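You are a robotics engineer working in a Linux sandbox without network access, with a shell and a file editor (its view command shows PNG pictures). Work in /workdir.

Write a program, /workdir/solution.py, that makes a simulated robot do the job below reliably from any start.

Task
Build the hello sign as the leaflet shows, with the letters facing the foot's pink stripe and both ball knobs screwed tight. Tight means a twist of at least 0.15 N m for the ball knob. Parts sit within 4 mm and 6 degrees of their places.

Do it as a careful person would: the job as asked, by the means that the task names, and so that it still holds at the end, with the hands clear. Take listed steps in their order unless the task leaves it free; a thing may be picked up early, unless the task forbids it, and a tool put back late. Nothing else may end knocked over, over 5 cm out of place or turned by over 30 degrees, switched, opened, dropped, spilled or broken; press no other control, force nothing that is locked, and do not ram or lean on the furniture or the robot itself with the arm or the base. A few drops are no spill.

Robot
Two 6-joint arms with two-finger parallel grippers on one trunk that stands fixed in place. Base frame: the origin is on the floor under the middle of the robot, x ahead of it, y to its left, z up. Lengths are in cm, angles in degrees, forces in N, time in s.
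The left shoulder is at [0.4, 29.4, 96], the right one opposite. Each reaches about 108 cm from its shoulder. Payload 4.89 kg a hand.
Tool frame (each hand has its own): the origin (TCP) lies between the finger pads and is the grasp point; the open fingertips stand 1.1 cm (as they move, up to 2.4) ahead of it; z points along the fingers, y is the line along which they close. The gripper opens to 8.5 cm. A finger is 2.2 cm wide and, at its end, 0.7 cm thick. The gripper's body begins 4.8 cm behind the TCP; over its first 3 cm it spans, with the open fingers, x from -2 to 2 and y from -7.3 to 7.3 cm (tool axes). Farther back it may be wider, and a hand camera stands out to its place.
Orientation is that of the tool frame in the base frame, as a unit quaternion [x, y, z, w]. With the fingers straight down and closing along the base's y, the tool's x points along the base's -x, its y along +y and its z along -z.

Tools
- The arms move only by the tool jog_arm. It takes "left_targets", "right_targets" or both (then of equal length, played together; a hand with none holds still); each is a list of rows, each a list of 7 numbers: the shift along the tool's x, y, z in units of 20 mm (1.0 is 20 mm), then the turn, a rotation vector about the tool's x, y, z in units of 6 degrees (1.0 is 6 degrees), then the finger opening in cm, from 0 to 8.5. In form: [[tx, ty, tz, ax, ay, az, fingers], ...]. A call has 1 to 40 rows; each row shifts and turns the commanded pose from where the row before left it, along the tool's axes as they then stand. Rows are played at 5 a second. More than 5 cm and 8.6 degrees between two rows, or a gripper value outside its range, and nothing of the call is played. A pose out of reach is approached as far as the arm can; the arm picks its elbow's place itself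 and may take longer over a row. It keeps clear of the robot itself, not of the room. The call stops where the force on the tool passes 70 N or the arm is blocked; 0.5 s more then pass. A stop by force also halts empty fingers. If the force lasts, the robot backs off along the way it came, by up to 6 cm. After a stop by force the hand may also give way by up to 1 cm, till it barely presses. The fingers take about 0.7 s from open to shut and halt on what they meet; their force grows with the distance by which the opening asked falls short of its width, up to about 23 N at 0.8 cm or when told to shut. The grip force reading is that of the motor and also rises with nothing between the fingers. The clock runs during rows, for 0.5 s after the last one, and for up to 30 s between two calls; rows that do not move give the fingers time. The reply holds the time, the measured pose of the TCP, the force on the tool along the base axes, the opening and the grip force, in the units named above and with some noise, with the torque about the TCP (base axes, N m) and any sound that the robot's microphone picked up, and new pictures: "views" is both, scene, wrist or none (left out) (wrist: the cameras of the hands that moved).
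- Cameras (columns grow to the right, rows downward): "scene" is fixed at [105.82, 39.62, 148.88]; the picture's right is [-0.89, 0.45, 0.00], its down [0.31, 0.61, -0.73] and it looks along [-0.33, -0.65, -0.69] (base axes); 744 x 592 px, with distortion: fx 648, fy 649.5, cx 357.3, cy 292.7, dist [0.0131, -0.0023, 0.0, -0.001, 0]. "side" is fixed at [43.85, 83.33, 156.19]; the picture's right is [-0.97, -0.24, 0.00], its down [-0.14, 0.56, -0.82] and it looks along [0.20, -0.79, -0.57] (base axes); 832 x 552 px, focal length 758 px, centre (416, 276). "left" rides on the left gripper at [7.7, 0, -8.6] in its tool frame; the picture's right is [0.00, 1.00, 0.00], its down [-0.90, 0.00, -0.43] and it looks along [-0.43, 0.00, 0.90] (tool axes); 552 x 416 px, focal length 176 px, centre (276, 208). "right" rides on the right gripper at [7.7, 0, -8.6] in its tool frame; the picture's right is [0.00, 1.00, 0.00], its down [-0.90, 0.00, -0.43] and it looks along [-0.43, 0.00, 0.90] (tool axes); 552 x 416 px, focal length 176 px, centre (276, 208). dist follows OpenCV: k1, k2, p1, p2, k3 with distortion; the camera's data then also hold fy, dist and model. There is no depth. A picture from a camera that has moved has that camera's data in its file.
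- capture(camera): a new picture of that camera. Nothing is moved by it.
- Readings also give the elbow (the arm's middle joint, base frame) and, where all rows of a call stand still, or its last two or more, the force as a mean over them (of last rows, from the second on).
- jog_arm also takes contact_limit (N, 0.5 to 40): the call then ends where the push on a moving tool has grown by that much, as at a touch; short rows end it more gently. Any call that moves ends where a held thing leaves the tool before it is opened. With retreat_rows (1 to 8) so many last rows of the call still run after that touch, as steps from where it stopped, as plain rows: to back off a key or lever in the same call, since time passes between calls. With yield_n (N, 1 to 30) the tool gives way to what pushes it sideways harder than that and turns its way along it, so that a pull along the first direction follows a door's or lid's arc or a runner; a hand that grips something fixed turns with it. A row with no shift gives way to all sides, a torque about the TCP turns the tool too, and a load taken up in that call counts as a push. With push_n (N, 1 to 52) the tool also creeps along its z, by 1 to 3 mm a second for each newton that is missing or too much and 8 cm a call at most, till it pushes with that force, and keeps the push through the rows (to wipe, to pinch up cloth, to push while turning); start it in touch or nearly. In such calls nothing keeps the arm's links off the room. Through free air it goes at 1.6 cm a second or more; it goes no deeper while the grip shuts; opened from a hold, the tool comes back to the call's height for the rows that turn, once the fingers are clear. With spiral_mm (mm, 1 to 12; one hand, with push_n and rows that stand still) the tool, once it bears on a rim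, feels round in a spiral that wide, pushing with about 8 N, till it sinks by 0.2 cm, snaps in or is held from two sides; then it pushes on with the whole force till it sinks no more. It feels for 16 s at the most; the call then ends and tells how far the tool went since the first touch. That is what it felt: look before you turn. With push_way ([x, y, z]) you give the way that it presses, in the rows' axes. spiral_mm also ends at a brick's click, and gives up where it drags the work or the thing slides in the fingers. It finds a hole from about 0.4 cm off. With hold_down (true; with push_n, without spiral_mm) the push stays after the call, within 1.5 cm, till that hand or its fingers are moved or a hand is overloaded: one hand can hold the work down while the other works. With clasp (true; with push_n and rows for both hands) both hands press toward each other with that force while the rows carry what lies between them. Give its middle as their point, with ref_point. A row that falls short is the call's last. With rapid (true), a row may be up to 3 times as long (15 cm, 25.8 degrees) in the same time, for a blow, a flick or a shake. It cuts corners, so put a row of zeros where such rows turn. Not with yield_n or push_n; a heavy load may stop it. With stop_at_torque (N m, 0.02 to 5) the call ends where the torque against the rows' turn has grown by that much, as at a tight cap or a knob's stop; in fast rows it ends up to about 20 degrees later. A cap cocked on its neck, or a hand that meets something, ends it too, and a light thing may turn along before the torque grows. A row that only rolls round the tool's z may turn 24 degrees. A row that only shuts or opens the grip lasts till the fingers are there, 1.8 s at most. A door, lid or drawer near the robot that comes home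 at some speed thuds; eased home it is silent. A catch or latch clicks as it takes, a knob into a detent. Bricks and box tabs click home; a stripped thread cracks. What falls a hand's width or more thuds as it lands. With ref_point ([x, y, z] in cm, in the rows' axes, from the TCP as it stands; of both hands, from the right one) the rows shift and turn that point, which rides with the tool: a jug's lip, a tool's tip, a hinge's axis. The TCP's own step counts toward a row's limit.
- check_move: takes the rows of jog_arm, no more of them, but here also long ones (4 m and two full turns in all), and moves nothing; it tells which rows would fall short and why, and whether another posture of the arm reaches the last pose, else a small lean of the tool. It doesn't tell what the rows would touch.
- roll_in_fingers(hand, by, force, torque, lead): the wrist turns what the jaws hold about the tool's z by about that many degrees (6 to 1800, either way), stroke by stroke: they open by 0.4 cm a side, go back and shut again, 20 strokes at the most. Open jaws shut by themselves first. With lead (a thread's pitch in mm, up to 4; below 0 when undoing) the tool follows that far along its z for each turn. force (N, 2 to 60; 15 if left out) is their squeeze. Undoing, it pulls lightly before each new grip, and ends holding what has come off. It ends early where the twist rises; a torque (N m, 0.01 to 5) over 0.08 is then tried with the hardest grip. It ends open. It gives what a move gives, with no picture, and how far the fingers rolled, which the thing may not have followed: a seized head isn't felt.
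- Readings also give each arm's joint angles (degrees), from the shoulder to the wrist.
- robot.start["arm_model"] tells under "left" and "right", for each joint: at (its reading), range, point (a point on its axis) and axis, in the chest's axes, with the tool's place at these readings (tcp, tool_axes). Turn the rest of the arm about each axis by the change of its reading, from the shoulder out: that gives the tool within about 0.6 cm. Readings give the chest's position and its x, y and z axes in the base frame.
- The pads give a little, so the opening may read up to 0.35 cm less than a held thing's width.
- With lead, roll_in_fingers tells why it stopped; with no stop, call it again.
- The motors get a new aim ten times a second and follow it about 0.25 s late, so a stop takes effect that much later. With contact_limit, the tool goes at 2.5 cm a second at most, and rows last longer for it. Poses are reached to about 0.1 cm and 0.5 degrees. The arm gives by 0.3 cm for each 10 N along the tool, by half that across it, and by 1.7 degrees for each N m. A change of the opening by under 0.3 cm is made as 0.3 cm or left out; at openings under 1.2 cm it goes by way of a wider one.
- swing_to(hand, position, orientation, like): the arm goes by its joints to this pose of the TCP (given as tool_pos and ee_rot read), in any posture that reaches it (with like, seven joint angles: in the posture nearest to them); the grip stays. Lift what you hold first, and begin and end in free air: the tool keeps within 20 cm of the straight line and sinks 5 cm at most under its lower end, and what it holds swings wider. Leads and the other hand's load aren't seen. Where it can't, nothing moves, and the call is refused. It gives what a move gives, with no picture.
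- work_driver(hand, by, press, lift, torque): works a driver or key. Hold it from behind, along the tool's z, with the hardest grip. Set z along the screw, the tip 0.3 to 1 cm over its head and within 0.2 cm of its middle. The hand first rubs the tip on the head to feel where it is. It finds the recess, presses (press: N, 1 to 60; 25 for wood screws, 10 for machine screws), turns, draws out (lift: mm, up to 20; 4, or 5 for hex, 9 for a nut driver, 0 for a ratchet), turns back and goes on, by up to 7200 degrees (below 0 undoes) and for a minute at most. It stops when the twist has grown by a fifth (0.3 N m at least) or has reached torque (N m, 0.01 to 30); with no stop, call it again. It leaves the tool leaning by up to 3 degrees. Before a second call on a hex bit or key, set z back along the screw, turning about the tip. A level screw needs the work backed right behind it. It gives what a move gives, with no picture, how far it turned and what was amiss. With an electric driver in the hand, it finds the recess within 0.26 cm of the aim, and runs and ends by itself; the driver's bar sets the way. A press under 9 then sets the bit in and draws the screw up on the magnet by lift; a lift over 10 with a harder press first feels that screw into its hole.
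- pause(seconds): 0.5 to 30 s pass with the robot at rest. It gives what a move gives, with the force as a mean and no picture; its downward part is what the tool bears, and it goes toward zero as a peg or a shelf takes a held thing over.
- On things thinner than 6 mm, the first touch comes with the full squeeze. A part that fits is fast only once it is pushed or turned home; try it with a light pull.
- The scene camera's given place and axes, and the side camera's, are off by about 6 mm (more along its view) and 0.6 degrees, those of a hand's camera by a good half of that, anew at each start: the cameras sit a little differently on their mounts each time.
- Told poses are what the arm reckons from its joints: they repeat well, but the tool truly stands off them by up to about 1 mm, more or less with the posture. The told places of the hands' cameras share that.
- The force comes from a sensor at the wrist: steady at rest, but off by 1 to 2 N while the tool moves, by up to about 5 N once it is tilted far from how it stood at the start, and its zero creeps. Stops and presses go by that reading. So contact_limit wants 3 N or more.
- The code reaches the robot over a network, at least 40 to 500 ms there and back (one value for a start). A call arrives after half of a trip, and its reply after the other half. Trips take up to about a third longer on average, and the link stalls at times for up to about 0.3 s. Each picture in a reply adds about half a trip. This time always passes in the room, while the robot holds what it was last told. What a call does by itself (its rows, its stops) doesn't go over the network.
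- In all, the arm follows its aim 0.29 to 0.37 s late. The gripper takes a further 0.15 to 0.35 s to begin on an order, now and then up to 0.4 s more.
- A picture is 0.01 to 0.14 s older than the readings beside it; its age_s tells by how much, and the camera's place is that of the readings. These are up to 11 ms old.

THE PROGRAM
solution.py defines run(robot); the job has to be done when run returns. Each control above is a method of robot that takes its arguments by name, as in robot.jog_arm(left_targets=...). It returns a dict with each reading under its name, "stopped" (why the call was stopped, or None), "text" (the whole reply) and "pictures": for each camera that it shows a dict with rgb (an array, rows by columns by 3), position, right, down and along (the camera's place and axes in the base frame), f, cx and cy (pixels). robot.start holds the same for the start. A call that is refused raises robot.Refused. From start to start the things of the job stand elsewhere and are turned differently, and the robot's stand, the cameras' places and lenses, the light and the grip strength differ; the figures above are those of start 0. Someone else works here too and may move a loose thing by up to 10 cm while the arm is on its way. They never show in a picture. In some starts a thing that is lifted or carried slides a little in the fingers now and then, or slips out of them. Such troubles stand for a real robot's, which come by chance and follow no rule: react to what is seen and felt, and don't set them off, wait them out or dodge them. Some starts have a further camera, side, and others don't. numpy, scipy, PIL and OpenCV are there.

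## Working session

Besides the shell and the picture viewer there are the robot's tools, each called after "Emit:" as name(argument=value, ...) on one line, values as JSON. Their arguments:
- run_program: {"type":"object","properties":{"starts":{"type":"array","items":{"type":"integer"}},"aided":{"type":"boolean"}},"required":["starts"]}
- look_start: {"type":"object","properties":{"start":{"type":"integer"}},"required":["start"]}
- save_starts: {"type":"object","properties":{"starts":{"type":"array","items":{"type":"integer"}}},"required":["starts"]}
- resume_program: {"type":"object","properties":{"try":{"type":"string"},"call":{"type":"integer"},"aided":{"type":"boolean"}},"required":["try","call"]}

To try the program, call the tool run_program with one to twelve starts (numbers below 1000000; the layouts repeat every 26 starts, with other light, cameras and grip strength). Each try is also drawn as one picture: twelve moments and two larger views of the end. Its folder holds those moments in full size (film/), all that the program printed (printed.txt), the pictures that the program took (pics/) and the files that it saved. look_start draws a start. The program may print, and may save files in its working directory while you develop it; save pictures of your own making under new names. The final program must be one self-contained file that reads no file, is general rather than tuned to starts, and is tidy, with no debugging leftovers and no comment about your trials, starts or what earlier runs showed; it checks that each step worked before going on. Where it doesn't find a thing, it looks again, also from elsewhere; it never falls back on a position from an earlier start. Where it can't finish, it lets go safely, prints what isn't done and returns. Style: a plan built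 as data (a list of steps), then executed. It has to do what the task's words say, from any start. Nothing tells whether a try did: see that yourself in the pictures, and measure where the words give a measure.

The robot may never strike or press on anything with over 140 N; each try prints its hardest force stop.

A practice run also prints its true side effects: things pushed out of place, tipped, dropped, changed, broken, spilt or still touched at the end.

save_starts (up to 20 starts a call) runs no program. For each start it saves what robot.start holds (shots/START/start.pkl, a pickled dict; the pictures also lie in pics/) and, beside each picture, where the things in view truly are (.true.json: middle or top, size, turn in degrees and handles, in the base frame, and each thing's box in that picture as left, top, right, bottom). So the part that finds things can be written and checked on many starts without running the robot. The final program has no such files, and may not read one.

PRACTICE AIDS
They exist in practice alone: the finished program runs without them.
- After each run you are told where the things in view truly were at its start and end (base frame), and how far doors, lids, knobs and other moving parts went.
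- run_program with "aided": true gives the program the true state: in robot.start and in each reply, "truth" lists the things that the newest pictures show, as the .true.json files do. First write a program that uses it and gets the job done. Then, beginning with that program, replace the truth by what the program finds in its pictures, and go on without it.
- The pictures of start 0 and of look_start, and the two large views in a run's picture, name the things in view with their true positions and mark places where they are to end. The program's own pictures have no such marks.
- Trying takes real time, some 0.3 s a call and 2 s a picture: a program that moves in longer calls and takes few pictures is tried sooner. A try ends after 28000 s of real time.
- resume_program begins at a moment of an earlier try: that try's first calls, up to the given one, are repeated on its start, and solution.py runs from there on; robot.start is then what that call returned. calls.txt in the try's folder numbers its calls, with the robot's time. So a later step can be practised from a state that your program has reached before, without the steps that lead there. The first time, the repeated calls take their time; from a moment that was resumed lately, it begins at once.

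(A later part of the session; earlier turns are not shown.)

```bash
cd /workdir && cat dev/e_arm.py dev/f_see.py
```

```text
# ---------------------------------------------------------------- driving an arm

class Trouble(Exception):
    """Something did not go as it should have."""


class Arm:
    """One arm of the robot. Every move is reckoned from the pose that was last read."""

    def __init__(self, robot, side):
        self.robot, self.side = robot, side
        self.linkage = Linkage(side, robot.start)
        self.reading = robot.start
        self.opening = min(self.gap, WIDEST)

    def read(self, name):
        return self.reading[f"{self.side}_{name}"]

    @property
    def tool(self):
        return pose(self.read("tool_pos"), Rotation.from_quat(self.read("ee_rot")).as_matrix())

    @property
    def joints(self):
        return np.delete(self.read("joint angles"), 2)

    @property
    def gap(self):
        return self.read("finger_gap")

    @property
    def boxes(self):
        return self.linkage.boxes(self.joints, self.gap)

    def jog(self, poses, **options):
        """Goes through the poses. Tells whether a limit that was set ended it early; any other stop is trouble."""
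        steps = [twist_between(a, b) for a, b in zip([self.tool, *poses], poses)]
        rows = [[*map(float, step[:3] / 2), *map(float, np.degrees(step[3:]) / 6), float(self.opening)]
                for step in steps]
        for first in range(0, len(rows), 40):
            self.reading = self.robot.jog_arm(**{f"{self.side}_targets": rows[first:first + 40]}, views="none", **options)
            stopped = self.reading["stopped"]
            if stopped and "as much as was asked" in stopped:
                return True
            if stopped:
                raise Trouble(stopped)
        return False

    def line(self, goal, stride=2.0, **options):
        distance, angle = apart(self.tool, goal)
        return self.jog(between(self.tool, goal, int(max(distance / stride, angle / 6)) + 1), **options)

    def stay(self, rows=3, **options):
        return self.jog([self.tool] * rows, **options)

    def settle(self, goal):
        """Takes out what is left between the tool and its goal."""
        for _ in range(3):
            distance, angle = apart(self.tool, goal)
            if distance < 0.06 and angle < 0.3:
                break
            self.line(goal)

    def follow(self, postures):
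        """Goes along straight ways between postures, slowing at each of them."""
        for a, b in zip(postures, postures[1:]):
            fine = self.linkage.tool(np.linspace(a, b, 201))
            pace = np.array([apart(p, q) for p, q in zip(fine, fine[1:])]) / (3.0, 6.5)
            covered = np.r_[0, np.cumsum(pace.max(1))]
            count = int(covered[-1]) + 2
            share = np.linspace(0, 1, count + 2)[1:]
            eased = 0.7 * share + 0.3 * share * share * (3 - 2 * share)
            along = np.interp(eased * covered[-1], covered, np.linspace(0, 1, 201))
            way = self.linkage.tool(a + along[:, None] * (b - a))
            self.jog(way)
            if apart(self.tool, way[-1])[0] > 1.5:
                raise Trouble("the arm did not get through")

    def grip(self, opening):
        self.opening = opening
        self.stay()


# ---------------------------------------------------------------- seeing

HUE_TABLE = np.array(list(HUES.values()), np.float32)
BRIGHT, DARK = COLOURS.index("bright"), COLOURS.index("dark")
ON_TABLE = (2, 2, 0.002, 0.02, 0.02, 15)      # how far a pose may be off: three shifts, three turns
ANY_WAY = (2, 2, 1, 8, 8, 15)


@dataclass(eq=False)
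class Thing:
    kind: Kind
    pose: np.ndarray = None
    sure: bool = False      # it is plain how it lies
    seated: bool = False    # it has been built in

    @property
    def boxes(self):
        return self.kind.boxes.at(self.pose)

    @property
    def middle(self):
        return carry(self.pose, [self.kind.middle])[0]


@dataclass(eq=False)
class Camera:
    """How far a camera may be off its told pose, and how far it was found to be."""
    spread: tuple
    error: np.ndarray = field(default_factory=lambda: np.zeros(6))


def tone(rgb):
    """Pixel values on a scale on which a change of light is a shift."""
    return np.log((rgb + 10) / (295 - rgb))


def hue(rgb):
    return -np.diff(tone(rgb), axis=-1)


class View:
    """A picture, its camera's geometry, and the robot's parts that stood in it."""

    def __init__(self, picture, camera, robot_boxes):
        self.camera = camera
        self.robot_boxes = robot_boxes.only(robot_boxes.distances(np.array(picture["position"])) > 0.5)
        self.rgb = cv2.GaussianBlur(picture["rgb"].astype(np.float32), (0, 0), 0.5)
        axes = np.stack([picture[name] for name in ("right", "down", "along")], 1)
        self.told = pose(picture["position"], Rotation.from_matrix(axes).as_matrix())
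        self.focal = np.array([picture["f"], picture.get("fy", picture["f"])])
        self.centre = np.array([picture["cx"], picture["cy"]]) - 0.5
        self.distortion = picture.get("dist", np.zeros(5))
        self.table_hue = np.array([0.4, 0.46], np.float32)

    @property
    def frame(self):
        return twisted(self.told, self.camera.error)

    def project(self, points):
        """Pixel places and depths of points, and which of them fall into the picture."""
        local = carry(inverse(self.frame), points)
        depth = local[..., 2]
        x, y = np.moveaxis(local[..., :2] / np.maximum(depth, 1e-3)[..., None], -1, 0)
        k1, k2, p1, p2, k3 = self.distortion
        r = x * x + y * y
        gain = 1 + r * (k1 + r * (k2 + r * k3))
        pixels = self.centre + self.focal * np.stack([x * gain + 2 * p1 * x * y + p2 * (r + 2 * x * x),
                                                      y * gain + 2 * p2 * x * y + p1 * (r + 2 * y * y)], -1)
        inside = (pixels > 3).all(-1) & (pixels < np.array(self.rgb.shape[1::-1]) - 4).all(-1) & (r < 6) & (depth > 2)
        return pixels, depth, inside

    def shows(self, points, blinds):
        """Which points are in the picture with neither the robot nor one of the blinds before them."""
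        shown = self.project(points)[2]
        shown[shown] = ~Boxes.joined([self.robot_boxes, blinds]).hide(self.frame[:3, 3], points[shown])
        return shown

    def colours(self, pixels):
        """The picture's colours at a table of pixel places."""
        return cv2.remap(self.rgb, pixels.astype(np.float32), None, cv2.INTER_LINEAR, borderMode=cv2.BORDER_REPLICATE)

    def balance(self, points, blinds):
        """Takes the table's hue from points of its top."""
        pixels = self.project(points[self.shows(points, blinds)])[0]
        if len(pixels) > 30:
            rgb = self.colours(pixels[None])[0]
            hues, usable = hue(rgb), (rgb[:, 0] > 45) & (rgb[:, 0] < 250)
            for width in (0.25, 0.12, 0.08, 0.08):
                weights = usable * np.exp(-((hues - self.table_hue) ** 2).sum(1) / (2 * width ** 2))
                self.table_hue = np.float32((weights @ hues + self.table_hue) / (weights.sum() + 1))

    def evidence(self, rgb, colours):
        """How much a table of pixels speaks for the colour given for each of its rows."""
        colours = np.broadcast_to(colours, rgb.shape[:1])[:, None]
        direction, spread, least, most = np.moveaxis(HUE_TABLE[np.minimum(colours, len(HUES) - 1)], -1, 0)
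        a, b = np.moveaxis(hue(rgb) - self.table_hue, -1, 0)
        strength, off = np.hypot(a, b), (np.degrees(np.arctan2(b, a)) - direction + 180) % 360 - 180
        own = (np.clip(0.5 + (strength - least) / np.abs(least) * 1.4, 0, 1) * np.clip(0.5 + 2 * (1 - strength / most), 0, 1)
               * np.clip((rgb.max(-1) - 12) / 16, 0, 1) / (1 + np.square(np.square(off / spread))))
        light = 2 * tone(rgb).mean(-1)
        return np.where(colours == BRIGHT, light, np.where(colours == DARK, -light, own))


class Outline:
    """Samples along what a view should show of a thing's outlines."""

    def __init__(self, thing, view, blinds):
        look, frame = thing.kind.look, view.frame
        eye = carry(inverse(thing.pose), frame[None, :3, 3])[0]
        rim = look.outline(eye)
        rim = rim[view.shows(carry(thing.pose, look.points[rim]), blinds)]
        patches, rays = look.patches[rim], look.points[rim] - eye
        across = np.cross(rays, look.steps[rim])
        inward = np.einsum("ni,ni->n", look.middles[patches] - eye, unit(across))
        outward = unit(across) * -np.sign(inward)[:, None] @ thing.pose[:3, :3].T
        flat = outward @ frame[:3, :2]
        self.view, self.colours, self.patches = view, look.colours[patches], patches
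        self.points = carry(thing.pose, look.points[rim])
        self.pixels, depths, _ = view.project(self.points)
        self.normals = unit(flat)
        self.gains = outward * (view.focal[0] / depths / np.linalg.norm(flat, axis=1))[:, None]
        lengths = np.linalg.norm(across, axis=1) * view.focal[0] / depths / np.linalg.norm(rays, axis=1)
        self.halves = np.abs(inward) * np.linalg.norm(self.gains, axis=1)
        self.weights = np.minimum(lengths / 3, 1) * np.clip(self.halves - 0.6, 0, 1)

    def profiles(self, offsets):
        rgb = self.view.colours(self.pixels[:, None] + offsets[..., None] * self.normals[:, None])
        return rgb, self.view.evidence(rgb, self.colours)

    def matches(self):
        """How well each sample parts its patch's colour from another one, from -1 to 1."""
        if not len(self.points):
            return np.zeros(0)
        evidence = self.profiles(np.clip(self.halves, 1, 2)[:, None] * (-1, 1))[1]
        return np.clip(evidence[:, 0] - evidence[:, 1], -1, 1)

    def edges(self, reach):
        """How far out from each sample its edge lies in the picture (pixels), and how plain that edge is."""
        stride = max(0.5, reach / 8)
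        offsets = stride * np.arange(-int(reach / stride) - 4, int(reach / stride) + 5)
        rgb, evidence = self.profiles(offsets)
        slope = np.linalg.norm(rgb[:, 2:] - rgb[:, :-2], axis=-1)
        spans = np.lib.stride_tricks.sliding_window_view(evidence, 3, 1).mean(-1)
        step = np.clip(spans[:, :-6] - spans[:, 6:], 0, 1)
        before, slope, after, offsets = slope[:, 2:-4], slope[:, 3:-3], slope[:, 4:-2], offsets[4:-4]
        contrast = slope / (slope + 0.08 * rgb[:, 4:-4].mean(-1) + 4)
        plain = step * contrast * ((slope >= before) & (slope > after))
        best = np.arange(len(plain)), (plain / (1 + (offsets / reach) ** 2)).argmax(1)
        bend = np.maximum(2 * slope[best] - before[best] - after[best], 1e-6)
        return offsets[best[1]] + stride * np.clip((after[best] - before[best]) / bend / 2, -0.5, 0.5), plain[best]


def in_radians(spread):
    return np.r_[spread[:3], np.radians(spread[3:])]


def fit(things, views, blinds, spread, reaches=(6, 4, 2.5, 2), axes=None, cameras=()):
    """Moves things, and corrects cameras, till the outlines lie on the views' edges.

    `blinds` gives what may hide a thing. `spread` tells how far each may be off, along `axes` (a pose) if given, else
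    along the base's axes at its middle.
    """
    anchors = [pose(thing.middle) if axes is None else axes for thing in things]
    held = [inverse(anchor) @ thing.pose for anchor, thing in zip(anchors, things)]
    state = np.array([np.zeros(6)] * len(things) + [camera.error for camera in cameras])
    stiffness = np.concatenate([in_radians(spread)] * len(things) + [in_radians(c.spread) for c in cameras]) ** -2.0

    def moments(frame, outline):
        gains = outline.gains @ frame[:3, :3]
        return np.hstack([gains, np.cross(carry(inverse(frame), outline.points), gains)])

    for reach in reaches:
        rows, offsets, weights = [np.zeros((0, state.size))], [[]], [[]]
        for number, thing in enumerate(things):
            before = blinds(thing)
            for outline in (Outline(thing, view, before) for view in views):
                if len(outline.points):
                    slopes = np.zeros((len(outline.points), *state.shape))
                    slopes[:, number] = moments(anchors[number] @ pose(state[number, :3]), outline)
                    if outline.view.camera in cameras:
                        slopes[:, len(things) + cameras.index(outline.view.camera)] = -moments(outline.view.frame, outline)
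                    offset, plain = outline.edges(reach)
                    rows.append(slopes.reshape(len(slopes), -1))
                    offsets.append(offset)
                    weights.append(plain * outline.weights)
        rows, offsets, weights = map(np.concatenate, (rows, offsets, weights))
        step = np.zeros(state.size)
        for width in reach * np.array([1, 0.5, 0.3, 0.25]):
            trusted = rows.T * weights / (1 + ((offsets - rows @ step) / width) ** 2) ** 2
            step = np.linalg.solve(trusted @ rows + np.diag(stiffness), trusted @ offsets - stiffness * state.ravel())
        state += step.reshape(state.shape)
        for thing, anchor, hold, twist in zip(things, anchors, held, state):
            thing.pose = twisted(anchor, twist) @ hold
        for camera, error in zip(cameras, state[len(things):]):
            camera.error = error.copy()


def agreement(thing, views, blinds):
    """Per patch, how much of a thing's outlines the views should show, and how much of that they bear out."""
    totals = np.zeros((2, len(thing.kind.look.colours)))
    for view in views:
        outline = Outline(thing, view, blinds)
        np.add.at(totals[0], outline.patches, outline.weights)
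        np.add.at(totals[1], outline.patches, outline.weights * outline.matches())
    return totals


# ---------------------------------------------------------------- finding things

def sample(views, points, colour, blinds):
    """For each view, the evidence for a colour at a table of points; NaN where it does not show them."""
    return np.array([np.where(view.shows(points, blinds), view.evidence(view.colours(view.project(points)[0]), colour),
                              np.nan) for view in views])


def rises(light, least, most):
    """Summed over the views, by how much each row of their samples is brighter just after it than just before."""
    light = np.pad(light, ((0, 0), (2, 2), (0, 0)), constant_values=np.nan)
    rise = np.minimum(light[:, 3:-1], light[:, 4:]) - np.maximum(light[:, :-4], light[:, 1:-3])
    return np.nan_to_num(np.clip(rise, 0, most) - least).sum(0)


def find_table(views):
    """The table's near right corner. Its top is brighter than what lies beyond its front edge and its end."""
    span = np.arange(-130.0, 131)
    light = sample(views, grid(span, span, TABLE_TOP), BRIGHT, NOTHING).astype(np.float32)
    out, along = np.arange(25.0, 90), np.arange(-110.0, 110)
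    lines = []
    for angle in range(-70, 71):
        cells = np.float32(carry(turn(Z, angle), grid(out, along))[..., 1::-1] - span[0])
        turned = np.array([cv2.remap(one, cells, None, cv2.INTER_NEAREST, borderValue=np.nan) for one in light])
        runs = np.cumsum(rises(turned, 0.5, 1.5)[:, ::-1], 1)
        gains = (runs - np.minimum.accumulate(runs, 1))[:, ::-1]
        row = gains.max(1).argmax()
        lines.append((gains.max(), angle, out[row], gains[row]))
    _, angle, front, gains = max(lines)
    edge = shift(z=TABLE_TOP) @ turn(Z, angle) @ shift(x=front)
    for view in views:
        view.balance(carry(edge, grid(np.arange(2.0, 36), along[gains.argmax()] + np.arange(5.0, 70))), NOTHING)
    return Thing(TABLE, to_table_end(edge, along, views, 0.4 * gains))


def to_table_end(edge, ends, views, bonus=0.0):
    """Slides a pose along the table's front edge to where the table ends."""
    points = carry(edge, grid(np.arange(1.0, 45), ends).swapaxes(0, 1))
    rise = sum(rises(sample(views, points, colour, NOTHING), 0.03, 0.5) for colour in (BRIGHT, TABLE.look.colour))
    return edge @ shift(y=ends[(rise.sum(1) + bonus).argmax()])


def guesses(kind, views, table, blinds, area, count=3, cell=0.5):
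    """Poses in which a kind of thing best covers its colour, as the views agree on it; the likeliest first."""
    xs, ys = np.arange(*area[:2], cell), np.arange(*area[2:], cell)
    span = cell * np.arange(-1, 1.001, 1 / int(np.abs(kind.boxes.corners()).max() / cell + 5))
    span *= len(span) // 2
    found = []
    for lie in kind.lies:
        middle = Thing(kind, lie).middle
        evidence = sample(views, carry(table, grid(xs, ys, middle[2])), kind.look.colour, blinds)
        level = np.float32(np.nansum(evidence, 0) / (np.isfinite(evidence).sum(0) + 0.7))
        turned = turn(Z, np.arange(0, 360 if kind in TULIPS else 180, 6))
        turned = turned @ shift(-middle[0], -middle[1]) @ lie
        scores = []
        for frame in turned:
            away = kind.boxes.at(frame).distances(grid(span, span, middle[2])).min(-1)
            inside, ring = away < 0.05, (away > 0.4) & (away < 1.4)
            kernel = np.float32(inside / inside.sum() - 0.7 * ring / ring.sum())
            scores.append(cv2.filter2D(level, -1, kernel, borderType=cv2.BORDER_CONSTANT))
        best, which = np.max(scores, 0), np.argmax(scores, 0)
        for _ in range(count):
            i, j = np.unravel_index(best.argmax(), best.shape)
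            found.append((best[i, j], table @ shift(xs[i], ys[j]) @ turned[which[i, j]]))
            best[np.hypot(xs[:, None] - xs[i], ys - ys[j]) < 3] = -1
    found.sort(key=lambda pair: -pair[0])
    return [frame for score, frame in found if score > max(0.55 * found[0][0], 0.08)]


def merit(thing, views, blinds):
    expected, borne = agreement(thing, views, blinds).sum(1)
    return borne - 0.35 * expected


def likeness(thing, views, blinds):
    """How much of a thing's outlines the views should show, and which share of that they bear out."""
    expected, borne = agreement(thing, views, blinds).sum(1)
    return expected, borne / (expected + 1)


def find_leaflet(views, table):
    """The leaflet on its stand, at the back of the table's end."""
    tries = [Thing(LEAFLET, table @ shift(x, 27)) for x in (36, 39, 42, 45)]
    for leaflet in tries:
        fit([leaflet], views, lambda _: NOTHING, (5, 0.1, 0.002, 0.02, 0.02, 8), (16, 10, 6, 4))
        ys = np.arange(-36.0, 36.1, 0.5)
        board = np.insert(grid(ys, np.arange(0.5, 20))[..., :2], 0, 0, -1)
        white = sample(views, carry(leaflet.pose @ BOARD, board), LEAFLET.look.colour, NOTHING)
        white = np.nansum(white, (0, 2)) / (np.isfinite(white).sum((0, 2)) + 1)
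        window = np.r_[[-1] * 4, [1] * 4, [0.05] * 77, [1] * 4, [-1] * 4]
        leaflet.pose = leaflet.pose @ shift(y=ys[np.convolve(white, window, "valid").argmax() + len(window) // 2])
        fit([leaflet], views, lambda _: NOTHING, ON_TABLE, (8, 5, 3))
    return max(tries, key=lambda leaflet: merit(leaflet, views, NOTHING))


def sharpest(views, thing, blinds, count=6):
    """The views that show most of a thing."""
    return sorted(views, key=lambda view: -Outline(thing, view, blinds).weights.sum())[:count]


def differ(kind, a, b):
    return min(apart(a @ like, b)[1] for like in kind.alike) > 45


def find(kind, views, table, blinds, hints=(), area=(-3, 60, -3, 83)):
    """The thing of a kind that the views bear out best, or None; and by how much its turn leads any other."""
    def fitted(frame, spread, reaches):
        thing = Thing(kind, frame)
        fit([thing], near, lambda _: blinds, spread, reaches)
        return thing

    def turned(thing):
        twins = [Thing(kind, thing.pose @ twin) for twin in kind.twins]
        return sorted(((merit(twin, near, blinds), twin) for twin in twins), key=lambda pair: -pair[0])

    frames, found = [*hints, *guesses(kind, views, table, blinds, area)], []
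    while frames:
        spot = Thing(kind, frames[0])
        here = [np.linalg.norm((Thing(kind, frame).middle - spot.middle)[:2]) < 2.5 for frame in frames]
        near, ranked = sharpest(views, spot, blinds), []
        for frame in itertools.compress(frames, here):
            likeliest = turned(fitted(frame, ON_TABLE, (8, 5, 3)))[0][1]
            ranked += turned(fitted(likeliest.pose, ON_TABLE, (3, 2)))
        frames = [frame for frame, taken in zip(frames, here) if not taken]
        best, thing = max(ranked, key=lambda pair: pair[0])
        if len(kind.lies) > 1:
            leaning = turned(fitted(thing.pose, ANY_WAY, (8, 5, 4, 3, 2)))
            if leaning[0][0] > best + 0.25 * abs(best) + 0.12 * likeness(thing, near, blinds)[0]:
                ranked, (best, thing) = leaning, leaning[0]
        lead = best - max((score for score, other in ranked if differ(kind, thing.pose, other.pose)), default=0)
        found.append((likeness(thing, views, blinds)[1], thing, lead))
        if found[-1][0] > 0.7:
            break
    share, thing, lead = max(found, key=lambda entry: entry[0], default=(0, None, 0))
    return (thing, lead) if share > 0.25 else (None, 0)
```

```bash
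cd /workdir && cat dev/g_bench.py dev/h_eyes.py
```

```text
# ---------------------------------------------------------------- the bench

ROOM = Boxes.spanning(                  # in the table's frame:
    (-150, 100, -20, -1.3, -74, 120),   # the wall at its end,
    (62, 90, -20, 200, 0, 120),         # what lies behind it,
    (6, 34, 85, 160, 0, 8),             # another kit
    (39, 62, 74, 120, 0, 28))           # and that kit's leaflet
WORK_MIDDLE = (20, 40)
UNSURVEYED = Boxes.spanning((-150, 100, -20, 7, -74, 120), (-2, 62, -20, 200, 0, 17), (36, 62, -20, 200, 0, 28))


class Bench:
    """What is known of the table and of the things on it."""

    def __init__(self, table):
        self.table, self.things = table, []
        self.unknown, self.idle_arm = UNSURVEYED, NOTHING

    def place(self, x, y, z=0.0):
        return carry(self.table.pose, [(x, y, z)])[0]

    def of(self, kind):
        return [thing for thing in self.things if thing.kind is kind]

    def loose(self):
        """The parts that are still to be built in."""
        return [thing for thing in self.things if thing.kind in PARTS and not thing.seated]

    def blinds(self, *without):
        """All that stands on the table or round it."""
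        return Boxes.joined([ROOM.at(self.table.pose), *(thing.boxes for thing in self.things if thing not in without)])

    def obstacles(self, *without):
        return Boxes.joined([self.table.boxes, self.unknown.at(self.table.pose), self.idle_arm, self.blinds(*without)])

    def stance(self, part):
        """Where a part is, and how far it has to rise to come free of what is round it."""
        rises, boxes = np.arange(1.0, 26, 0.5), part.boxes
        room = clearance(shift(z=rises)[:, None] @ boxes.frames, boxes.halves, self.blinds(part), 1)
        return Stance(part.pose, rises[(room > 0.4).argmax()])

    def stopovers(self, kind, others, base, count=10):
        """Stances on the roomiest free places of the table top that are within easy reach of an arm's base."""
        places = grid(np.arange(9.0, 38, 2), np.arange(12.0, 80, 2)).reshape(-1, 3)
        middles = carry(self.table.pose, places)
        worth = (np.minimum(others.distances(middles + 2 * Z).min(1), 8) - 0.3 * np.maximum(20 - places[:, 1], 0)
                 - 0.3 * np.maximum(14 - places[:, 0], 0) - 0.4 * np.maximum(np.linalg.norm(middles - base, axis=1) - 84, 0))
        poses = []
        for _ in range(count):
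            place = places[worth.argmax()]
            worth[np.linalg.norm(places - place, axis=1) < 5] = -np.inf
            for rest in kind.rests:
                round_and_upright = len(kind.alike) > 2 and rest[2, 2] > 0.9
                poses += list(pose(place) @ turn(Z, np.arange(0, 1 if round_and_upright else 360, 30)) @ rest)
        poses = np.array(poses)
        poses = self.table.pose @ poses[carry(poses, kind.boxes.corners())[..., 0].min(1) > 5]
        room = clearance(poses[:, None] @ kind.boxes.frames, kind.boxes.halves, others, 3)
        return [Stance(frame, cost=0.2 * (3 - gap)) for frame, gap in zip(poses, room) if gap > 1.2]


class Mover:
    """Moves an arm, and what it holds, clear of what is on the bench."""

    def __init__(self, arm, bench):
        self.arm, self.bench, self.planner = arm, bench, Planner(arm.linkage)
        self.part = self.hold = self.width = None   # what the fingers hold, its pose in the tool's frame, its width

    def go(self, joints):
        """Goes to a posture if there is a free way. A part is carried above the table only."""
        load = allowed = None
        if self.part:
            load, to_table = self.part.kind.boxes.at(self.hold), inverse(self.bench.table.pose)
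            edge = min((to_table @ self.arm.linkage.tool([self.arm.joints, joints]))[:, 0, 3].min() - 1, 7)
            allowed = lambda tools: (to_table @ tools)[:, 0, 3] > edge
        way = self.planner.path(self.arm.joints, joints, self.arm.gap, self.bench.obstacles(self.part), load, allowed)
        if way is not None:
            self.arm.follow(way)
        return way is not None

    def travel(self, tool):
        joints, reached = self.arm.linkage.solve(tool)
        return reached and self.go(joints)

    def park(self):
        """Folds the arm back, as far from the middle of the work as the room lets it."""
        postures = np.array([(swing, -40, 120, 80, 90, self.arm.joints[5]) for swing in range(-30, 61, 10)], float)
        room = self.planner.slack(postures, self.arm.gap, self.bench.obstacles(), enough=5)
        away = np.linalg.norm(self.arm.linkage.tool(postures)[:, :3, 3] - self.bench.place(*WORK_MIDDLE), axis=1)
        return any(self.go(postures[n]) for n in np.argsort(-10 * room - np.minimum(away, 70))[:3])

    def take(self, part, tool, width):
        """Goes straight in with open fingers and shuts them on a part."""
        if self.arm.line(tool, contact_limit=8):
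            raise Trouble(f"the fingers met something on the way to the {part.kind.name}")
        self.arm.settle(tool)
        self.part, self.hold, self.width = part, inverse(tool) @ part.pose, width
        self.arm.grip(0)
        if abs(self.arm.gap - width) > 0.25:
            self.release()
            raise Trouble(f"the {part.kind.name} is not in the fingers as it should be")

    def check_hold(self):
        if self.arm.gap < self.width - 0.35:
            raise Trouble(f"the {self.part.kind.name} has left the fingers")

    def tool_for(self, part_pose):
        return part_pose @ inverse(self.hold)

    def lift(self, height):
        self.arm.line(shift(z=height) @ self.arm.tool)

    def lower(self, part_pose, stride, limit):
        """Brings the held part straight to a pose, or till it touches. Tells by how much it stays above that pose."""
        goal = self.tool_for(part_pose)
        self.arm.line(goal, stride, contact_limit=limit)
        return self.arm.tool[2, 3] - goal[2, 3]

    def set_down(self, part_pose):
        short = self.lower(shift(z=-0.2) @ part_pose, 0.3, 3.5)
        self.check_hold()
        if short > 0.9:
            raise Trouble(f"something is in the way under the {self.part.kind.name}")
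        self.part.pose = part_pose
        self.release()

    def release(self):
        """Opens the fingers and draws them back."""
        self.arm.grip(min(self.width + PLAY, WIDEST))
        self.part = None
        self.arm.line(self.arm.tool @ shift(z=-RUN_IN))


# ---------------------------------------------------------------- looking

SURVEY = [(18, 42), (12, 22), (28, 22), (30, 44), (28, 64), (10, 64), (8, 42), (10, 12), (20, 36)]
NEAR, FAR = 16.0, 30.0      # distances of the hand's camera
PLAIN = 14.0                # by this much one way of lying has to lead all others


def camera_for(name):
    return Camera((0.6, 0.6, 1.0, 0.6, 0.6, 0.6) if name == "scene" else (0.4, 0.4, 0.5, 0.4, 0.4, 0.4))


def first_views(robot, arms):
    boxes = Boxes.joined(arm.boxes for arm in arms)
    return [View(robot.start["pictures"][name], camera_for(name), boxes) for name in ("scene", "left", "right")]


class Eyes:
    """Keeps the bench up to date through the scene camera and the working hand's camera."""

    def __init__(self, mover):
        self.mover, self.arm, self.bench = mover, mover.arm, mover.bench
        self.cameras = {name: camera_for(name) for name in (self.arm.side, "scene")}
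        self.views = []     # the views since anything was last moved
        self.random = np.random.default_rng(2)

    def capture(self, name=None):
        name = name or self.arm.side
        picture = self.arm.robot.capture(camera=name)["pictures"][name]
        view = View(picture, self.cameras[name], Boxes.joined([self.arm.boxes, self.bench.idle_arm]))
        view.balance(carry(self.bench.table.pose, grid(np.arange(2.0, 38), np.arange(4.0, 82))), self.bench.blinds())
        self.views.append(view)
        return view

    def viewpoints(self, mark, distance, blinds, count=2000):
        """Postures that show a place, first those that show it from a side from which it has not been seen."""
        draw, outward = self.random.uniform, unit((mark - self.arm.linkage.base) * (1, 1, 0))
        cameras = (turn(np.cross(outward, Z), draw(-10, 45, count)) @ turn(outward, draw(-25, 25, count))
                   @ turn(Z, draw(0, 360, count)) @ turn(X, 180) @ CAMERA_IN_TOOL)
        rays = unit(np.stack([draw(-0.6, 0.6, count), draw(-0.55, 0.05, count), np.ones(count)], 1))
        sights, ranges = -np.einsum("nij,nj->ni", cameras[:, :3, :3], rays), distance * draw(0.95, 1.6, count)
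        cameras[:, :3, 3] = mark + ranges[:, None] * sights
        joints, reached = self.arm.linkage.solve(cameras @ inverse(CAMERA_IN_TOOL))
        fine = reached & (sights[:, 2] > 0.45) & ~blinds.hide(mark, cameras[:, :3, 3])
        novelty = np.ones(count)
        for frame in (view.frame for view in self.views):
            if np.linalg.norm(frame[:3, 3] - mark) < 1.7 * distance:
                changes = np.hstack([sights - unit(frame[:3, 3] - mark), 0.3 * (cameras[:, :3, 0] - frame[:3, 0])])
                novelty = np.minimum(novelty, np.linalg.norm(changes, axis=1))
        worth = (novelty - 1.2 * ranges / distance - 1.5 * (sights[:, 2] - 0.72) ** 2 - 0.2 * self.mover.planner.strain(joints)
                 - np.linalg.norm((joints - self.arm.joints) * JOINT_SWEEP, axis=1) / 400)
        joints = joints[fine][np.argsort(-worth[fine])]
        return joints[self.mover.planner.slack(joints, self.arm.gap, self.bench.obstacles(), enough=2.5) > 2.4] \
            if len(joints) else joints

    def look(self, mark, distance, thing=None):
        """Takes a picture of a place from a new side."""
        if self.arm.gap < 4:
            self.arm.opening = min(self.arm.opening, 4)
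        for farther in (1, 1.6):
            if any(self.mover.go(joints) for joints in self.viewpoints(mark, farther * distance, self.bench.blinds(thing))[:4]):
                break
        return self.capture()

    def survey(self):
        """Looks over the whole table, finds every thing, and works out how far the cameras are off."""
        bench = self.bench
        for number, place in enumerate(SURVEY):
            self.look(bench.place(*place), FAR)
            if number % 4 == 0:
                self.capture("scene")
        bench.table.pose = to_table_end(bench.table.pose, np.arange(-14, 10, 0.5), self.views)
        bench.things.append(find_leaflet(self.views, bench.table.pose))
        for kind in (FOOT, *TULIPS, BLOCK, HOLDER, HEART, TILE_H, TILE_E, TILE_L, TILE_L, TILE_O, POST, POST, RAIL, KNOB, KNOB):
            thing = Thing(kind)
            self.search(thing)
            bench.things.append(thing)
            if kind is FOOT:
                self.calibrate((8, 6, 4, 3, 2, 2))
        self.calibrate((3, 2, 2))
        bench.unknown = NOTHING

    def calibrate(self, reaches):
        fit([self.bench.table, *self.bench.things], self.views, self.bench.blinds, ON_TABLE, reaches,
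            cameras=list(self.cameras.values()))

    def spot(self, thing):
        """Looks for a thing in the views at hand, and tells whether it is in them."""
        hints = [] if thing.pose is None else [thing.pose]
        found, lead = find(thing.kind, self.views, self.bench.table.pose, self.bench.blinds(thing), hints)
        if found:
            thing.pose, thing.sure = found.pose, lead > PLAIN
        return bool(found)

    def search(self, thing):
        """Looks at further places of the table till a thing is found."""
        for place in SURVEY:
            if len(self.views) > 1 and self.spot(thing):
                return
            self.look(self.bench.place(*place), FAR)
            self.capture("scene")
        raise Trouble(f"the {thing.kind.name} is nowhere to be seen")

    def examine(self, thing):
        """Looks at a thing from near, and from further sides, till it is plain where and how it lies."""
        for _ in range(4):
            self.look(thing.middle, NEAR, thing)
            if len(self.views) < 2:
                self.capture("scene")
            believed = thing.middle
            self.search(thing)
            if thing.sure and np.linalg.norm(thing.middle - believed) < 4:
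                break
        thing.sure = True

    def refit(self, thing, views, spread, axes=None):
        """Corrects a thing's pose by a little. Tells whether the views bear it out, or None if they hardly show it."""
        blinds, moved = self.bench.blinds(thing), Thing(thing.kind, thing.pose)
        fit([moved], views, lambda _: blinds, spread, axes=axes)
        expected, share = likeness(moved, views, blinds)
        if expected < 12:
            return None
        if share > 0.3:
            thing.pose = moved.pose
        return share > 0.3

    def confirm(self, part, spread):
        """Tells whether a part is where it is believed to be, looking from further sides if need be."""
        self.views = []
        for distance in (NEAR, NEAR, FAR):
            self.look(part.middle, distance, part)
            if self.refit(part, self.views, spread):
                return True
        return False
```

```bash
cd /workdir && cat dev/i_build.py lib.py dev/x_truth.py mk.sh par.sh sh.py tr.py
```

```text
# ---------------------------------------------------------------- building

POST_TOP = 23.1             # above the table
HOPS = [radius * turn(Z, angle)[:3, 0] for radius, count in ((0, 1), (0.2, 6), (0.4, 12))
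        for angle in 90 + np.arange(count) * (180 + 360 / count * (count // 2 % 2 == 0))]
IN_HAND = (0.25, 0.04, 0.25, 0.4, 3.0, 0.4)     # how far a held part may be off, in the tool's axes
IN_SOCKET = (0.02, 0.02, 0.002, 0.7, 0.7, 1.0)
SLIGHTLY = (0.3, 0.3, 0.002, 0.02, 0.02, 4.0)
SEATED = (0.2, 0.2, 0.4, 1.0, 1.0, 2.0)
TIGHT = 0.22                # N m


@dataclass
class Step:
    """One part going to its seat, which is given in the foot's frame, from `depth` above it."""
    title: str
    kind: Kind
    seat: np.ndarray
    depth: float

    @property
    def on_posts(self):
        return self.seat[2, 3] + self.depth > POST_TOP

    def goals(self, foot):
        """The stances in which the part may be let go. A tile slides down the rest of its grooves by itself."""
        return [Stance(foot @ shift(z=height) @ self.seat, self.depth - height + 1, 0.15 * height, 2 if self.kind is KNOB else 65)
                for height in np.arange(0, max(self.depth - 3.8, 0.5))]


def make_plan(far):
    """The leaflet's steps. Of two posts or knobs, the one at the foot's far end (`far` is the sign of its x) is first."""
    ends = [("far", far), ("near", -far)]
    tiles = zip((TILE_O, TILE_L, TILE_L, TILE_E, TILE_H), 5.9 + 3.8 * np.arange(5))
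    holes = [(YELLOW_TULIP, -8, -2.1), (RED_TULIP, -8, 2.1), (PURPLE_TULIP, 8, 0)]
    return [
        *[Step(f"{name} post", POST, shift(4 * end, 0, 0.6) @ turn(Z, 90 + 90 * end), 3.4) for name, end in ends],
        *[Step(kind.name, kind, shift(z=z), POST_TOP + 1.9 - z) for kind, z in tiles],
        Step("top rail", RAIL, shift(z=23.7), 2.2),
        *[Step(f"{name} knob", KNOB, shift(4.35 * end, 0, 26.2), 1.0) for name, end in ends],
        Step("heart", HEART, shift(z=23.2), 1.1),
        *[Step(kind.name, kind, shift(x, y, 0.6), 3.4) for kind, x, y in holes]]


class Builder:
    """Carries out steps with one arm; the other one waits out of the way."""

    def __init__(self, robot):
        arms = [Arm(robot, side) for side in ("left", "right")]
        self.bench = Bench(find_table(first_views(robot, arms)))
        middle = self.bench.place(*WORK_MIDDLE)
        self.arm, self.other_arm = sorted(arms, key=lambda arm: np.linalg.norm(arm.linkage.base - middle))
        self.mover = Mover(self.arm, self.bench)
        self.planner, self.eyes = self.mover.planner, Eyes(self.mover)
        self.steps = []     # those that are still to be done

    @property
    def foot(self):
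        return self.bench.of(FOOT)[0]

    # ---- getting ready

    def survey(self):
        self.bench.idle_arm = self.arm.boxes
        Mover(self.other_arm, self.bench).park()
        self.bench.idle_arm = self.other_arm.boxes
        self.eyes.survey()
        for thing in [self.foot, *self.bench.loose()]:
            if not thing.sure:
                self.eyes.examine(thing)

    def far_end(self):
        return np.sign(self.foot.pose[:3, 0] @ (self.foot.middle - self.arm.linkage.base))

    def future(self, step, foot):
        """The obstacles as they will be at a step, leaving out the parts that are loose now."""
        built = [s.kind.boxes.at(foot @ s.seat) for s in itertools.takewhile(lambda s: s is not step, self.steps)]
        return Boxes.joined([self.bench.obstacles(self.foot, *self.bench.loose()), FOOT.boxes.at(foot), *built])

    def within_reach(self, step, foot):
        return np.isfinite(self.planner.prices(step.kind, step.goals(foot), self.future(step, foot).grown(0.1))[0]).any()

    def set_foot(self):
        """Leaves the foot where it is if the hand gets at all its seats there, else moves it as little as will do."""
        foot = self.foot
        hardest = sorted(self.steps, key=lambda step: self.within_reach(step, foot.pose))
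        if self.within_reach(hardest[0], foot.pose):
            return
        changes = [(x, y, angle) for x in range(-4, 5) for y in range(-4, 5) for angle in (0, -10, 10, -20, 20)
                   if 0 < np.hypot(x, y) <= 4]
        poses = np.array([shift(x, y) @ foot.pose @ turn(Z, angle) for x, y, angle in changes])
        rooms = [clearance(poses[:, None] @ FOOT.boxes.frames, FOOT.boxes.halves, self.bench.blinds(foot, *without), 1) > 0.5
                 for without in ([], self.bench.loose())]
        costs = np.linalg.norm(np.array(changes) * (1, 1, 0.1), axis=1) + 3 * ~rooms[0]
        for frame in poses[rooms[1]][np.argsort(costs[rooms[1]])]:
            outward = 0.7 * unit((frame[:3, 3] - self.arm.linkage.base) * (1, 1, 0))
            if all(self.within_reach(step, pose(outward) @ frame) for step in hardest):
                self.persist(self.move_foot, frame)
                return

    def move_foot(self, frame):
        there = FOOT.boxes.at(frame)
        for part in self.bench.loose():
            if clearance(there.frames[None], there.halves, part.boxes, 1)[0] < 0.5:
                self.put_aside(part, [self.foot])
        self.mover.set_down(self.bring(self.foot, lambda: [Stance(frame)]).target)
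        self.eyes.examine(self.foot)

    def lay_out(self):
        """Moves the parts that the growing sign would cut off to where they can be taken in their turn."""
        for part in self.bench.loose():
            step = self.step_of(part)
            if not self.moves(part, step.goals(self.foot.pose), self.future(step, self.foot.pose)):
                self.persist(self.put_aside, part)

    # ---- moving parts

    def step_of(self, part):
        return [step for step in self.steps if step.kind is part.kind][-1]

    def moves(self, part, goals, now, then=None, keep_off=()):
        def stopovers():
            others = [self.bench.blinds(part), *(thing.boxes.grown(5) for thing in keep_off)]
            return self.bench.stopovers(part.kind, Boxes.joined(others), self.arm.linkage.base)

        return self.planner.moves(part.kind, self.bench.stance(part), goals, stopovers, now, then)

    def put_aside(self, part, keep_off=()):
        """Sets a part down on a free place, from which it can be taken when its step comes."""
        step = self.step_of(part)
        later = [thing.boxes for thing in self.bench.loose() if thing is not part and thing not in keep_off]
        then = Boxes.joined([self.future(step, self.foot.pose), *later])
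        self.mover.set_down(self.pick_up(part, lambda: step.goals(self.foot.pose), then, keep_off).target)

    def bring(self, part, goals):
        """Brings a part above one of its goals, setting it down and taking it anew where one grasp will not do."""
        for _ in range(5):
            move = self.pick_up(part, goals)
            if move.last:
                return move
            self.mover.set_down(move.target)
        raise Trouble(f"the {part.kind.name} does not come to lie so that it can be built in")

    def pick_up(self, part, goals, then=None, keep_off=()):
        """Takes a part and carries it above the place where it is to go next."""
        for _ in range(6):
            for thing in {self.foot: 0, part: 0}:
                if not thing.sure:
                    self.eyes.examine(thing)
            moves = self.moves(part, goals(), self.bench.obstacles(part), then, keep_off)
            if not moves:
                self.clear_way(part, goals(), then, keep_off)
                continue
            move = next((move for move in moves[:6] if self.reach_for(part, move)), None)
            if move is None:
                raise Trouble(f"there is no free way to the {part.kind.name}")
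            planned, believed = inverse(part.pose) @ move.source, part.pose
            self.check_bench(part)
            if part.sure and self.foot.sure and apart(part.pose, believed)[0] < 0.7:
                self.carry(part, move, part.pose @ planned)
                return move
        raise Trouble(f"the {part.kind.name} cannot be taken")

    def reach_for(self, part, move):
        grasps = part.kind.grasps
        self.arm.grip(min(grasps.widths[move.grasp] + PLAY + move.wider, WIDEST))
        return self.mover.travel(move.source @ grasps.tools[move.grasp] @ shift(z=-RUN_IN))

    def check_bench(self, part):
        """A last look before a grasp: corrects the part's pose, and notes what is no longer where it was."""
        view = self.eyes.capture()
        for thing in {part: 0, self.foot: 0}:
            if self.eyes.refit(thing, [view], SLIGHTLY) is False:
                thing.sure, self.eyes.views = False, [view]

    def carry(self, part, move, source):
        grasps, rise = part.kind.grasps, self.bench.stance(part).rise
        self.eyes.views, part.pose, part.sure = [], source, False
        self.mover.take(part, source @ grasps.tools[move.grasp], grasps.widths[move.grasp])
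        self.mover.lift(rise)
        if not self.mover.travel(self.mover.tool_for(shift(z=move.stance.rise) @ move.target)):
            self.mover.set_down(source)
            raise Trouble(f"there is no free way for the {part.kind.name}")

    def clear_way(self, part, goals, then, keep_off):
        """Puts aside one of the fewest neighbours that keep the hand from a part."""
        others = [thing for thing in self.bench.loose() if thing is not part and thing not in keep_off]
        near = sorted(others, key=lambda thing: thing.boxes.distances(part.boxes.frames[:, :3, 3]).min())[:5]
        for blockers in itertools.chain(*(itertools.combinations(near, count) for count in (1, 2, 3, 5))):
            if self.moves(part, goals, self.bench.obstacles(part, *blockers), then, keep_off):
                return self.put_aside(blockers[0], [*keep_off, part])
        raise Trouble(f"the hand cannot get at the {part.kind.name}")

    # ---- building parts in

    def build_in(self, step):
        """Does a step, and sees that it has worked."""
        def cost(part):
            moves = self.moves(part, step.goals(self.foot.pose), self.bench.obstacles(part))
            return moves[0].cost if moves else np.inf

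        parts = [part for part in self.bench.loose() if part.kind is step.kind]
        self.persist(self.seat, min(parts, key=cost) if len(parts) > 1 else parts[0], step)

    def seat(self, part, step):
        move = self.bring(part, lambda: step.goals(self.foot.pose))
        target = inverse(self.foot.pose) @ move.target
        self.enter(part, step, shift(z=move.stance.rise - 1) @ target)
        if step.kind is KNOB:
            self.screw()
        elif self.mover.lower(shift(z=-0.1) @ self.foot.pose @ target, 0.5, 6) > 0.4:
            raise Trouble(f"the {part.kind.name} does not go home")
        self.mover.check_hold()
        part.pose = self.foot.pose @ shift(z=step.seat[2, 3] - target[2, 3]) @ target
        self.mover.release()
        if not self.eyes.confirm(part, SEATED):
            raise Trouble(f"the {part.kind.name} is not seen in its place")
        part.seated = True

    def post_tops(self):
        """The foot's frame, shifted and turned as the tops of the posts have it."""
        tops = np.array([(inverse(self.foot.pose) @ post.pose @ (0, 0, 22.5, 1))[:2] for post in self.bench.of(POST)])
        left, right = tops[tops[:, 0].argsort()]
        return self.foot.pose @ shift(*tops.mean(0)) @ turn(Z, heading(right - left))

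    def sight(self, part, step):
        """Sees how the part sits in the fingers, and how that stands which is to take it."""
        views = [self.eyes.capture(), self.eyes.capture("scene")]
        self.eyes.views, tool = [], self.arm.tool
        part.pose = tool @ self.mover.hold
        self.eyes.refit(part, views, IN_HAND, tool)
        self.mover.hold = inverse(tool) @ part.pose
        if self.eyes.refit(self.foot, views, SLIGHTLY) is False:
            self.foot.sure = False
            raise Trouble("the foot is not where it was")
        for post in self.bench.of(POST) if step.on_posts else ():
            self.eyes.refit(post, views, IN_SOCKET, post.pose @ shift(z=1.7))

    def enter(self, part, step, mouth):
        """Brings the part into the mouth of its seat: by sight, and where that is not enough by feel."""
        probe = min(0.55 * step.depth, 0.8)
        for hops in (HOPS[:3], HOPS):
            self.sight(part, step)
            frame = self.post_tops() if step.on_posts else self.foot.pose
            for hop in hops:
                aim = frame @ pose(hop) @ mouth
                self.arm.settle(self.mover.tool_for(shift(z=0.4) @ aim))
                short = self.mover.lower(shift(z=-probe) @ aim, 0.15, 3)
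                self.mover.check_hold()
                if short < 0.55 * probe:
                    self.mover.hold = self.mover.hold @ inverse(mouth) @ pose(-hop) @ mouth
                    return
                self.mover.lift(probe - short + 0.5)
        raise Trouble(f"the {part.kind.name} does not find its way in")

    def screw(self):
        """Turns the knob that has caught its stud till it is tight."""
        for _ in range(6):
            self.arm.reading = self.arm.robot.roll_in_fingers(hand=self.arm.side, by=720, force=15, lead=1.0, torque=TIGHT)
            if "torque asked for" in (self.arm.reading["stopped"] or ""):
                return
        raise Trouble("the knob does not come tight")

    # ---- when things go wrong

    def persist(self, action, *details):
        """Tries an action again after trouble, a few times."""
        for attempts_left in range(4, -1, -1):
            try:
                return action(*details)
            except Trouble as trouble:
                print("trouble:", trouble)
                self.recover()
                if not attempts_left:
                    raise

    def recover(self):
        raise SystemExit

    def withdraw(self):
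        self.mover.park()


def run(robot):
    builder = Builder(robot)
    builder.survey()
    builder.steps = make_plan(builder.far_end())
    builder.set_foot()
    builder.lay_out()
    while builder.steps:
        builder.build_in(builder.steps[0])
        builder.steps.pop(0)
    builder.withdraw()
import sh,glob,sys,json,pickle,time
for f in ('a_geom','b_arm','c_kit','d_plan','e_arm','f_see','g_bench','h_eyes','i_build'): exec(compile(open(f'/workdir/dev/{f}.py').read(),f,'exec'))
np.set_printoptions(precision=2,suppress=True,linewidth=190)
def draw(view,things,blinds,f=2,box=None):
    im=sh.up(np.uint8(255*(view.rgb/255)**.7),f).copy()
    for t in things:
        o=Outline(t,view,blinds(t));m=o.matches()
        for p,w,k in zip(o.pixels,o.weights,m):
            if w>.02:cv2.circle(im,tuple(int(x) for x in ((p+.5)*f-.5)*16),8,(0,255,0) if k>.3 else (255,0,0),-1,cv2.LINE_AA,4)
    if box is not None:
        c=(view.project(box[0][None])[0][0]*f).astype(int);r=box[1]*f;im=cv2.copyMakeBorder(im,2000,2000,2000,2000,0)[2000+c[1]-r:2000+c[1]+r,2000+c[0]-r:2000+c[0]+r]
    return im
def start_views(i):
    st=pickle.load(open(f'/workdir/shots/{i}/start.pkl','rb')) if isinstance(i,int) else i
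    rb=Boxes.joined([Linkage(h,st).boxes(np.delete(st[h+'_joint angles'],2),8.5) for h in('left','right')])
    return [View(p,Camera((.4,.4,.5,.4,.4,.4) if c in('left','right') else (.6,.6,1,.6,.6,.6)),rb) for c,p in st['pictures'].items() if c!='side']
def data_views(run):
    S=sh.load(run);st=pickle.load(open(f'/workdir/runs/{run}/start.pkl','rb'));tr={}
    for s in S:
        for t in s['r']['truth']:tr[(t['name'],tuple(t['centre']))]=t
    h=S[1]['cam'];o='left' if h=='right' else 'right';L=Linkage(h,st);q=np.delete(st[o+'_joint angles'],2)
    idle=Linkage(o,st).boxes([q[0],-30,115,85,90,q[5]],8.5);cams={h:Camera((.4,.4,.5,.4,.4,.4)),'scene':Camera((.6,.6,1,.6,.6,.6))};V=[]
    for s in S:
        p=s['pic']
        if s['cam']==h:T=pose(p['position'],np.stack([p['right'],p['down'],p['along']],1))@inverse(CAMERA_IN_TOOL)
        else:T=L.tool(np.delete(st[h+'_joint angles'],2));T[2,3]=106
        V.append(View(p,cams[s['cam']],Boxes.joined([idle,L.boxes(L.solve(T)[0],8.5)])))
    return V,list(cams.values()),list(tr.values()),st
NAMES={'foot':'sign foot','post':'grooved post','rail':'top rail','knob':'ball knob','heart':'heart topper','tulip block':'tulip block','tile holder':'tile holder'}
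def true_pose(t):
    n=t['name'];P=pose(t['centre'])@turn(Z,t['yaw']);tilt=t['tilt']
    return {'sign foot':lambda:P@shift(z=-2),'tulip block':lambda:P@shift(z=-1.6),'tile holder':lambda:P@shift(z=-1.15)@turn(Z,90),
      'grooved post':lambda:P@turn(X,90 if tilt>45 else 0)@shift(z=-12.35),'letter tile':lambda:P@turn(X,-90 if tilt>45 else 0)@shift(y=.1),'top rail':lambda:P,
      'heart topper':lambda:P@shift(z=-2.25),'wooden tulip':lambda:P@shift(z=-t['size'][2]/2),'ball knob':lambda:P@turn(Y,-tilt)@shift(z=.27)}[n]()
def error(th,tr):
    k=th.kind;n=NAMES.get(k.name,'letter tile' if 'letter' in k.name else 'wooden tulip')
    c=[Thing(k,true_pose(t)) for t in tr if t['name']==n]
    if not c:return None
    b=min(c,key=lambda o:np.linalg.norm(o.middle-th.middle))
    return th.middle-b.middle,min(apart(th.pose@a,b.pose)[1] for a in k.alike)


# ---------------------------------------------------------------- dev only
import pickle, time
np.set_printoptions(precision=2,suppress=True,linewidth=170)
TULIPS={15.4:tulip(15.4),12.9:tulip(12.9),10.4:tulip(10.4)}
def from_truth(t):
    n=t['name'];c=np.array(t['centre'],float);Y_=turn(Z,t['yaw']);P=pose(c)@Y_;tilt=t['tilt']
    if n=='sign foot':return FOOT,P@shift(z=-2)
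    if n=='tulip block':return BLOCK,P@shift(z=-1.6)
    if n=="tile holder":return HOLDER,P@shift(z=-1.1)@turn(Z,90)
    if n=='grooved post':return POST,P@turn(X,90 if tilt>45 else 0)@shift(z=-12.35)
    if n=='letter tile':return TILE,P@turn(X,-90 if tilt>45 else 0)@shift(y=.1)
    if n=='top rail':return RAIL,P
    if n=='heart topper':return HEART,P@shift(z=-2.25)
    if n=='wooden tulip':return TULIPS[t['size'][2]],P@shift(z=-t['size'][2]/2)
    if n=='ball knob':return KNOB,P@turn(Y,-tilt)@shift(z=.27)
    return None,None
class Logged:
    def __init__(s,robot):s._r=robot;s.start=robot.start;s.Refused=robot.Refused;s._n=0;s._f=open('log.txt','w')
    def __getattr__(s,name):
        def call(**kw):
            r=getattr(s._r,name)(**kw);s._n+=1
            h='left' if 'left_targets' in kw or kw.get('hand')=='left' else 'right'
            import traceback;who='<'.join(f.name for f in traceback.extract_stack()[-2:-7:-1])
            print(s._n,name,who,len(kw.get(h+'_targets',[])),{k:v for k,v in kw.items() if 'targets' not in k and k!='views'},r.get('t'),r.get(h+'_tool_pos'),r.get(h+'_contact_force'),r.get(h+'_finger_gap'),r.get('stopped'),[l for l in r['text'].split('\n') if 'sound' in l or 'hardest' in l],file=s._f,flush=True)
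            return r
        return call
#!/bin/bash
cd /workdir/dev; cat "$@" > ../solution.py
#!/bin/bash
# par.sh script args... : two halves in parallel
export OMP_NUM_THREADS=1 OPENBLAS_NUM_THREADS=1
s=$1;shift;a=("$@");n=$(( (${#a[@]}+1)/2 ))
python3 $s ${a[@]:0:$n} > v/o1.txt 2>&1 & python3 $s ${a[@]:$n} > v/o2.txt 2>&1; wait; cat v/o1.txt v/o2.txt
import pickle,cv2,numpy as np,sys
def load(run): return pickle.load(open(f'/workdir/runs/{run}/shots.pkl','rb'))
def grid(ims,n):
    h=max(i.shape[0] for i in ims);w=max(i.shape[1] for i in ims)
    ims=[cv2.copyMakeBorder(i,0,h-i.shape[0],0,w-i.shape[1],0) for i in ims]
    while len(ims)%n: ims.append(ims[0]*0)
    return np.vstack([np.hstack(ims[i:i+n]) for i in range(0,len(ims),n)])
def up(im,f): return cv2.resize(im,None,fx=f,fy=f,interpolation=cv2.INTER_CUBIC)
def save(name,im): cv2.imwrite('/workdir/v/'+name+'.png',im[:,:,::-1])
from scipy.spatial.transform import Rotation as Ro
def toolT(s,h):
    return None
def rect(pic,o,ex,ey,xr,yr,ppc=30,gridstep=1,gamma=.6):
    xs=np.arange(xr[0],xr[1],1/ppc);ys=np.arange(yr[0],yr[1],1/ppc)
    P=np.array(o,float)+xs[None,:,None]*np.array(ex,float)+ys[:,None,None]*np.array(ey,float)
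    d=P-pic['position'];z=d@pic['along']
    u=d@pic['right']/z*pic['f']+pic['cx']-.5;v=d@pic['down']/z*pic.get('fy',pic['f'])+pic['cy']-.5
    im=cv2.remap(pic['rgb'],u.astype('f'),v.astype('f'),cv2.INTER_CUBIC)
    im=(255*(im/255.)**gamma).astype(np.uint8)
    if gridstep:
        ov=im.copy()
        for x in np.arange(np.ceil(xr[0]),xr[1],gridstep):
            c=int(round((x-xr[0])*ppc));cv2.line(ov,(c,0),(c,im.shape[0]),(0,255,255) if x else (0,255,0),1)
        for y in np.arange(np.ceil(yr[0]),yr[1],gridstep):
            c=int(round((y-yr[0])*ppc));cv2.line(ov,(0,c),(im.shape[1],c),(0,255,255) if y else (0,255,0),1)
        im=cv2.addWeighted(im,.7,ov,.3,0)
        for x in np.arange(np.ceil(xr[0]),xr[1],gridstep): cv2.putText(im,'%g'%x,(int((x-xr[0])*ppc)+1,10),0,.35,(0,0,255),1)
        for y in np.arange(np.ceil(yr[0]),yr[1],gridstep): cv2.putText(im,'%g'%y,(1,int((y-yr[0])*ppc)-1),0,.35,(0,0,255),1)
    return im
import json,glob
def truth(i):
    out={}
    for f in glob.glob(f'shots/{i}/pics/*.true.json'):
        for t in json.load(open(f))['things']:
            out[(t['name'],tuple(t['centre']))]=t
    return sorted(out.values(),key=lambda t:t['name'])
```

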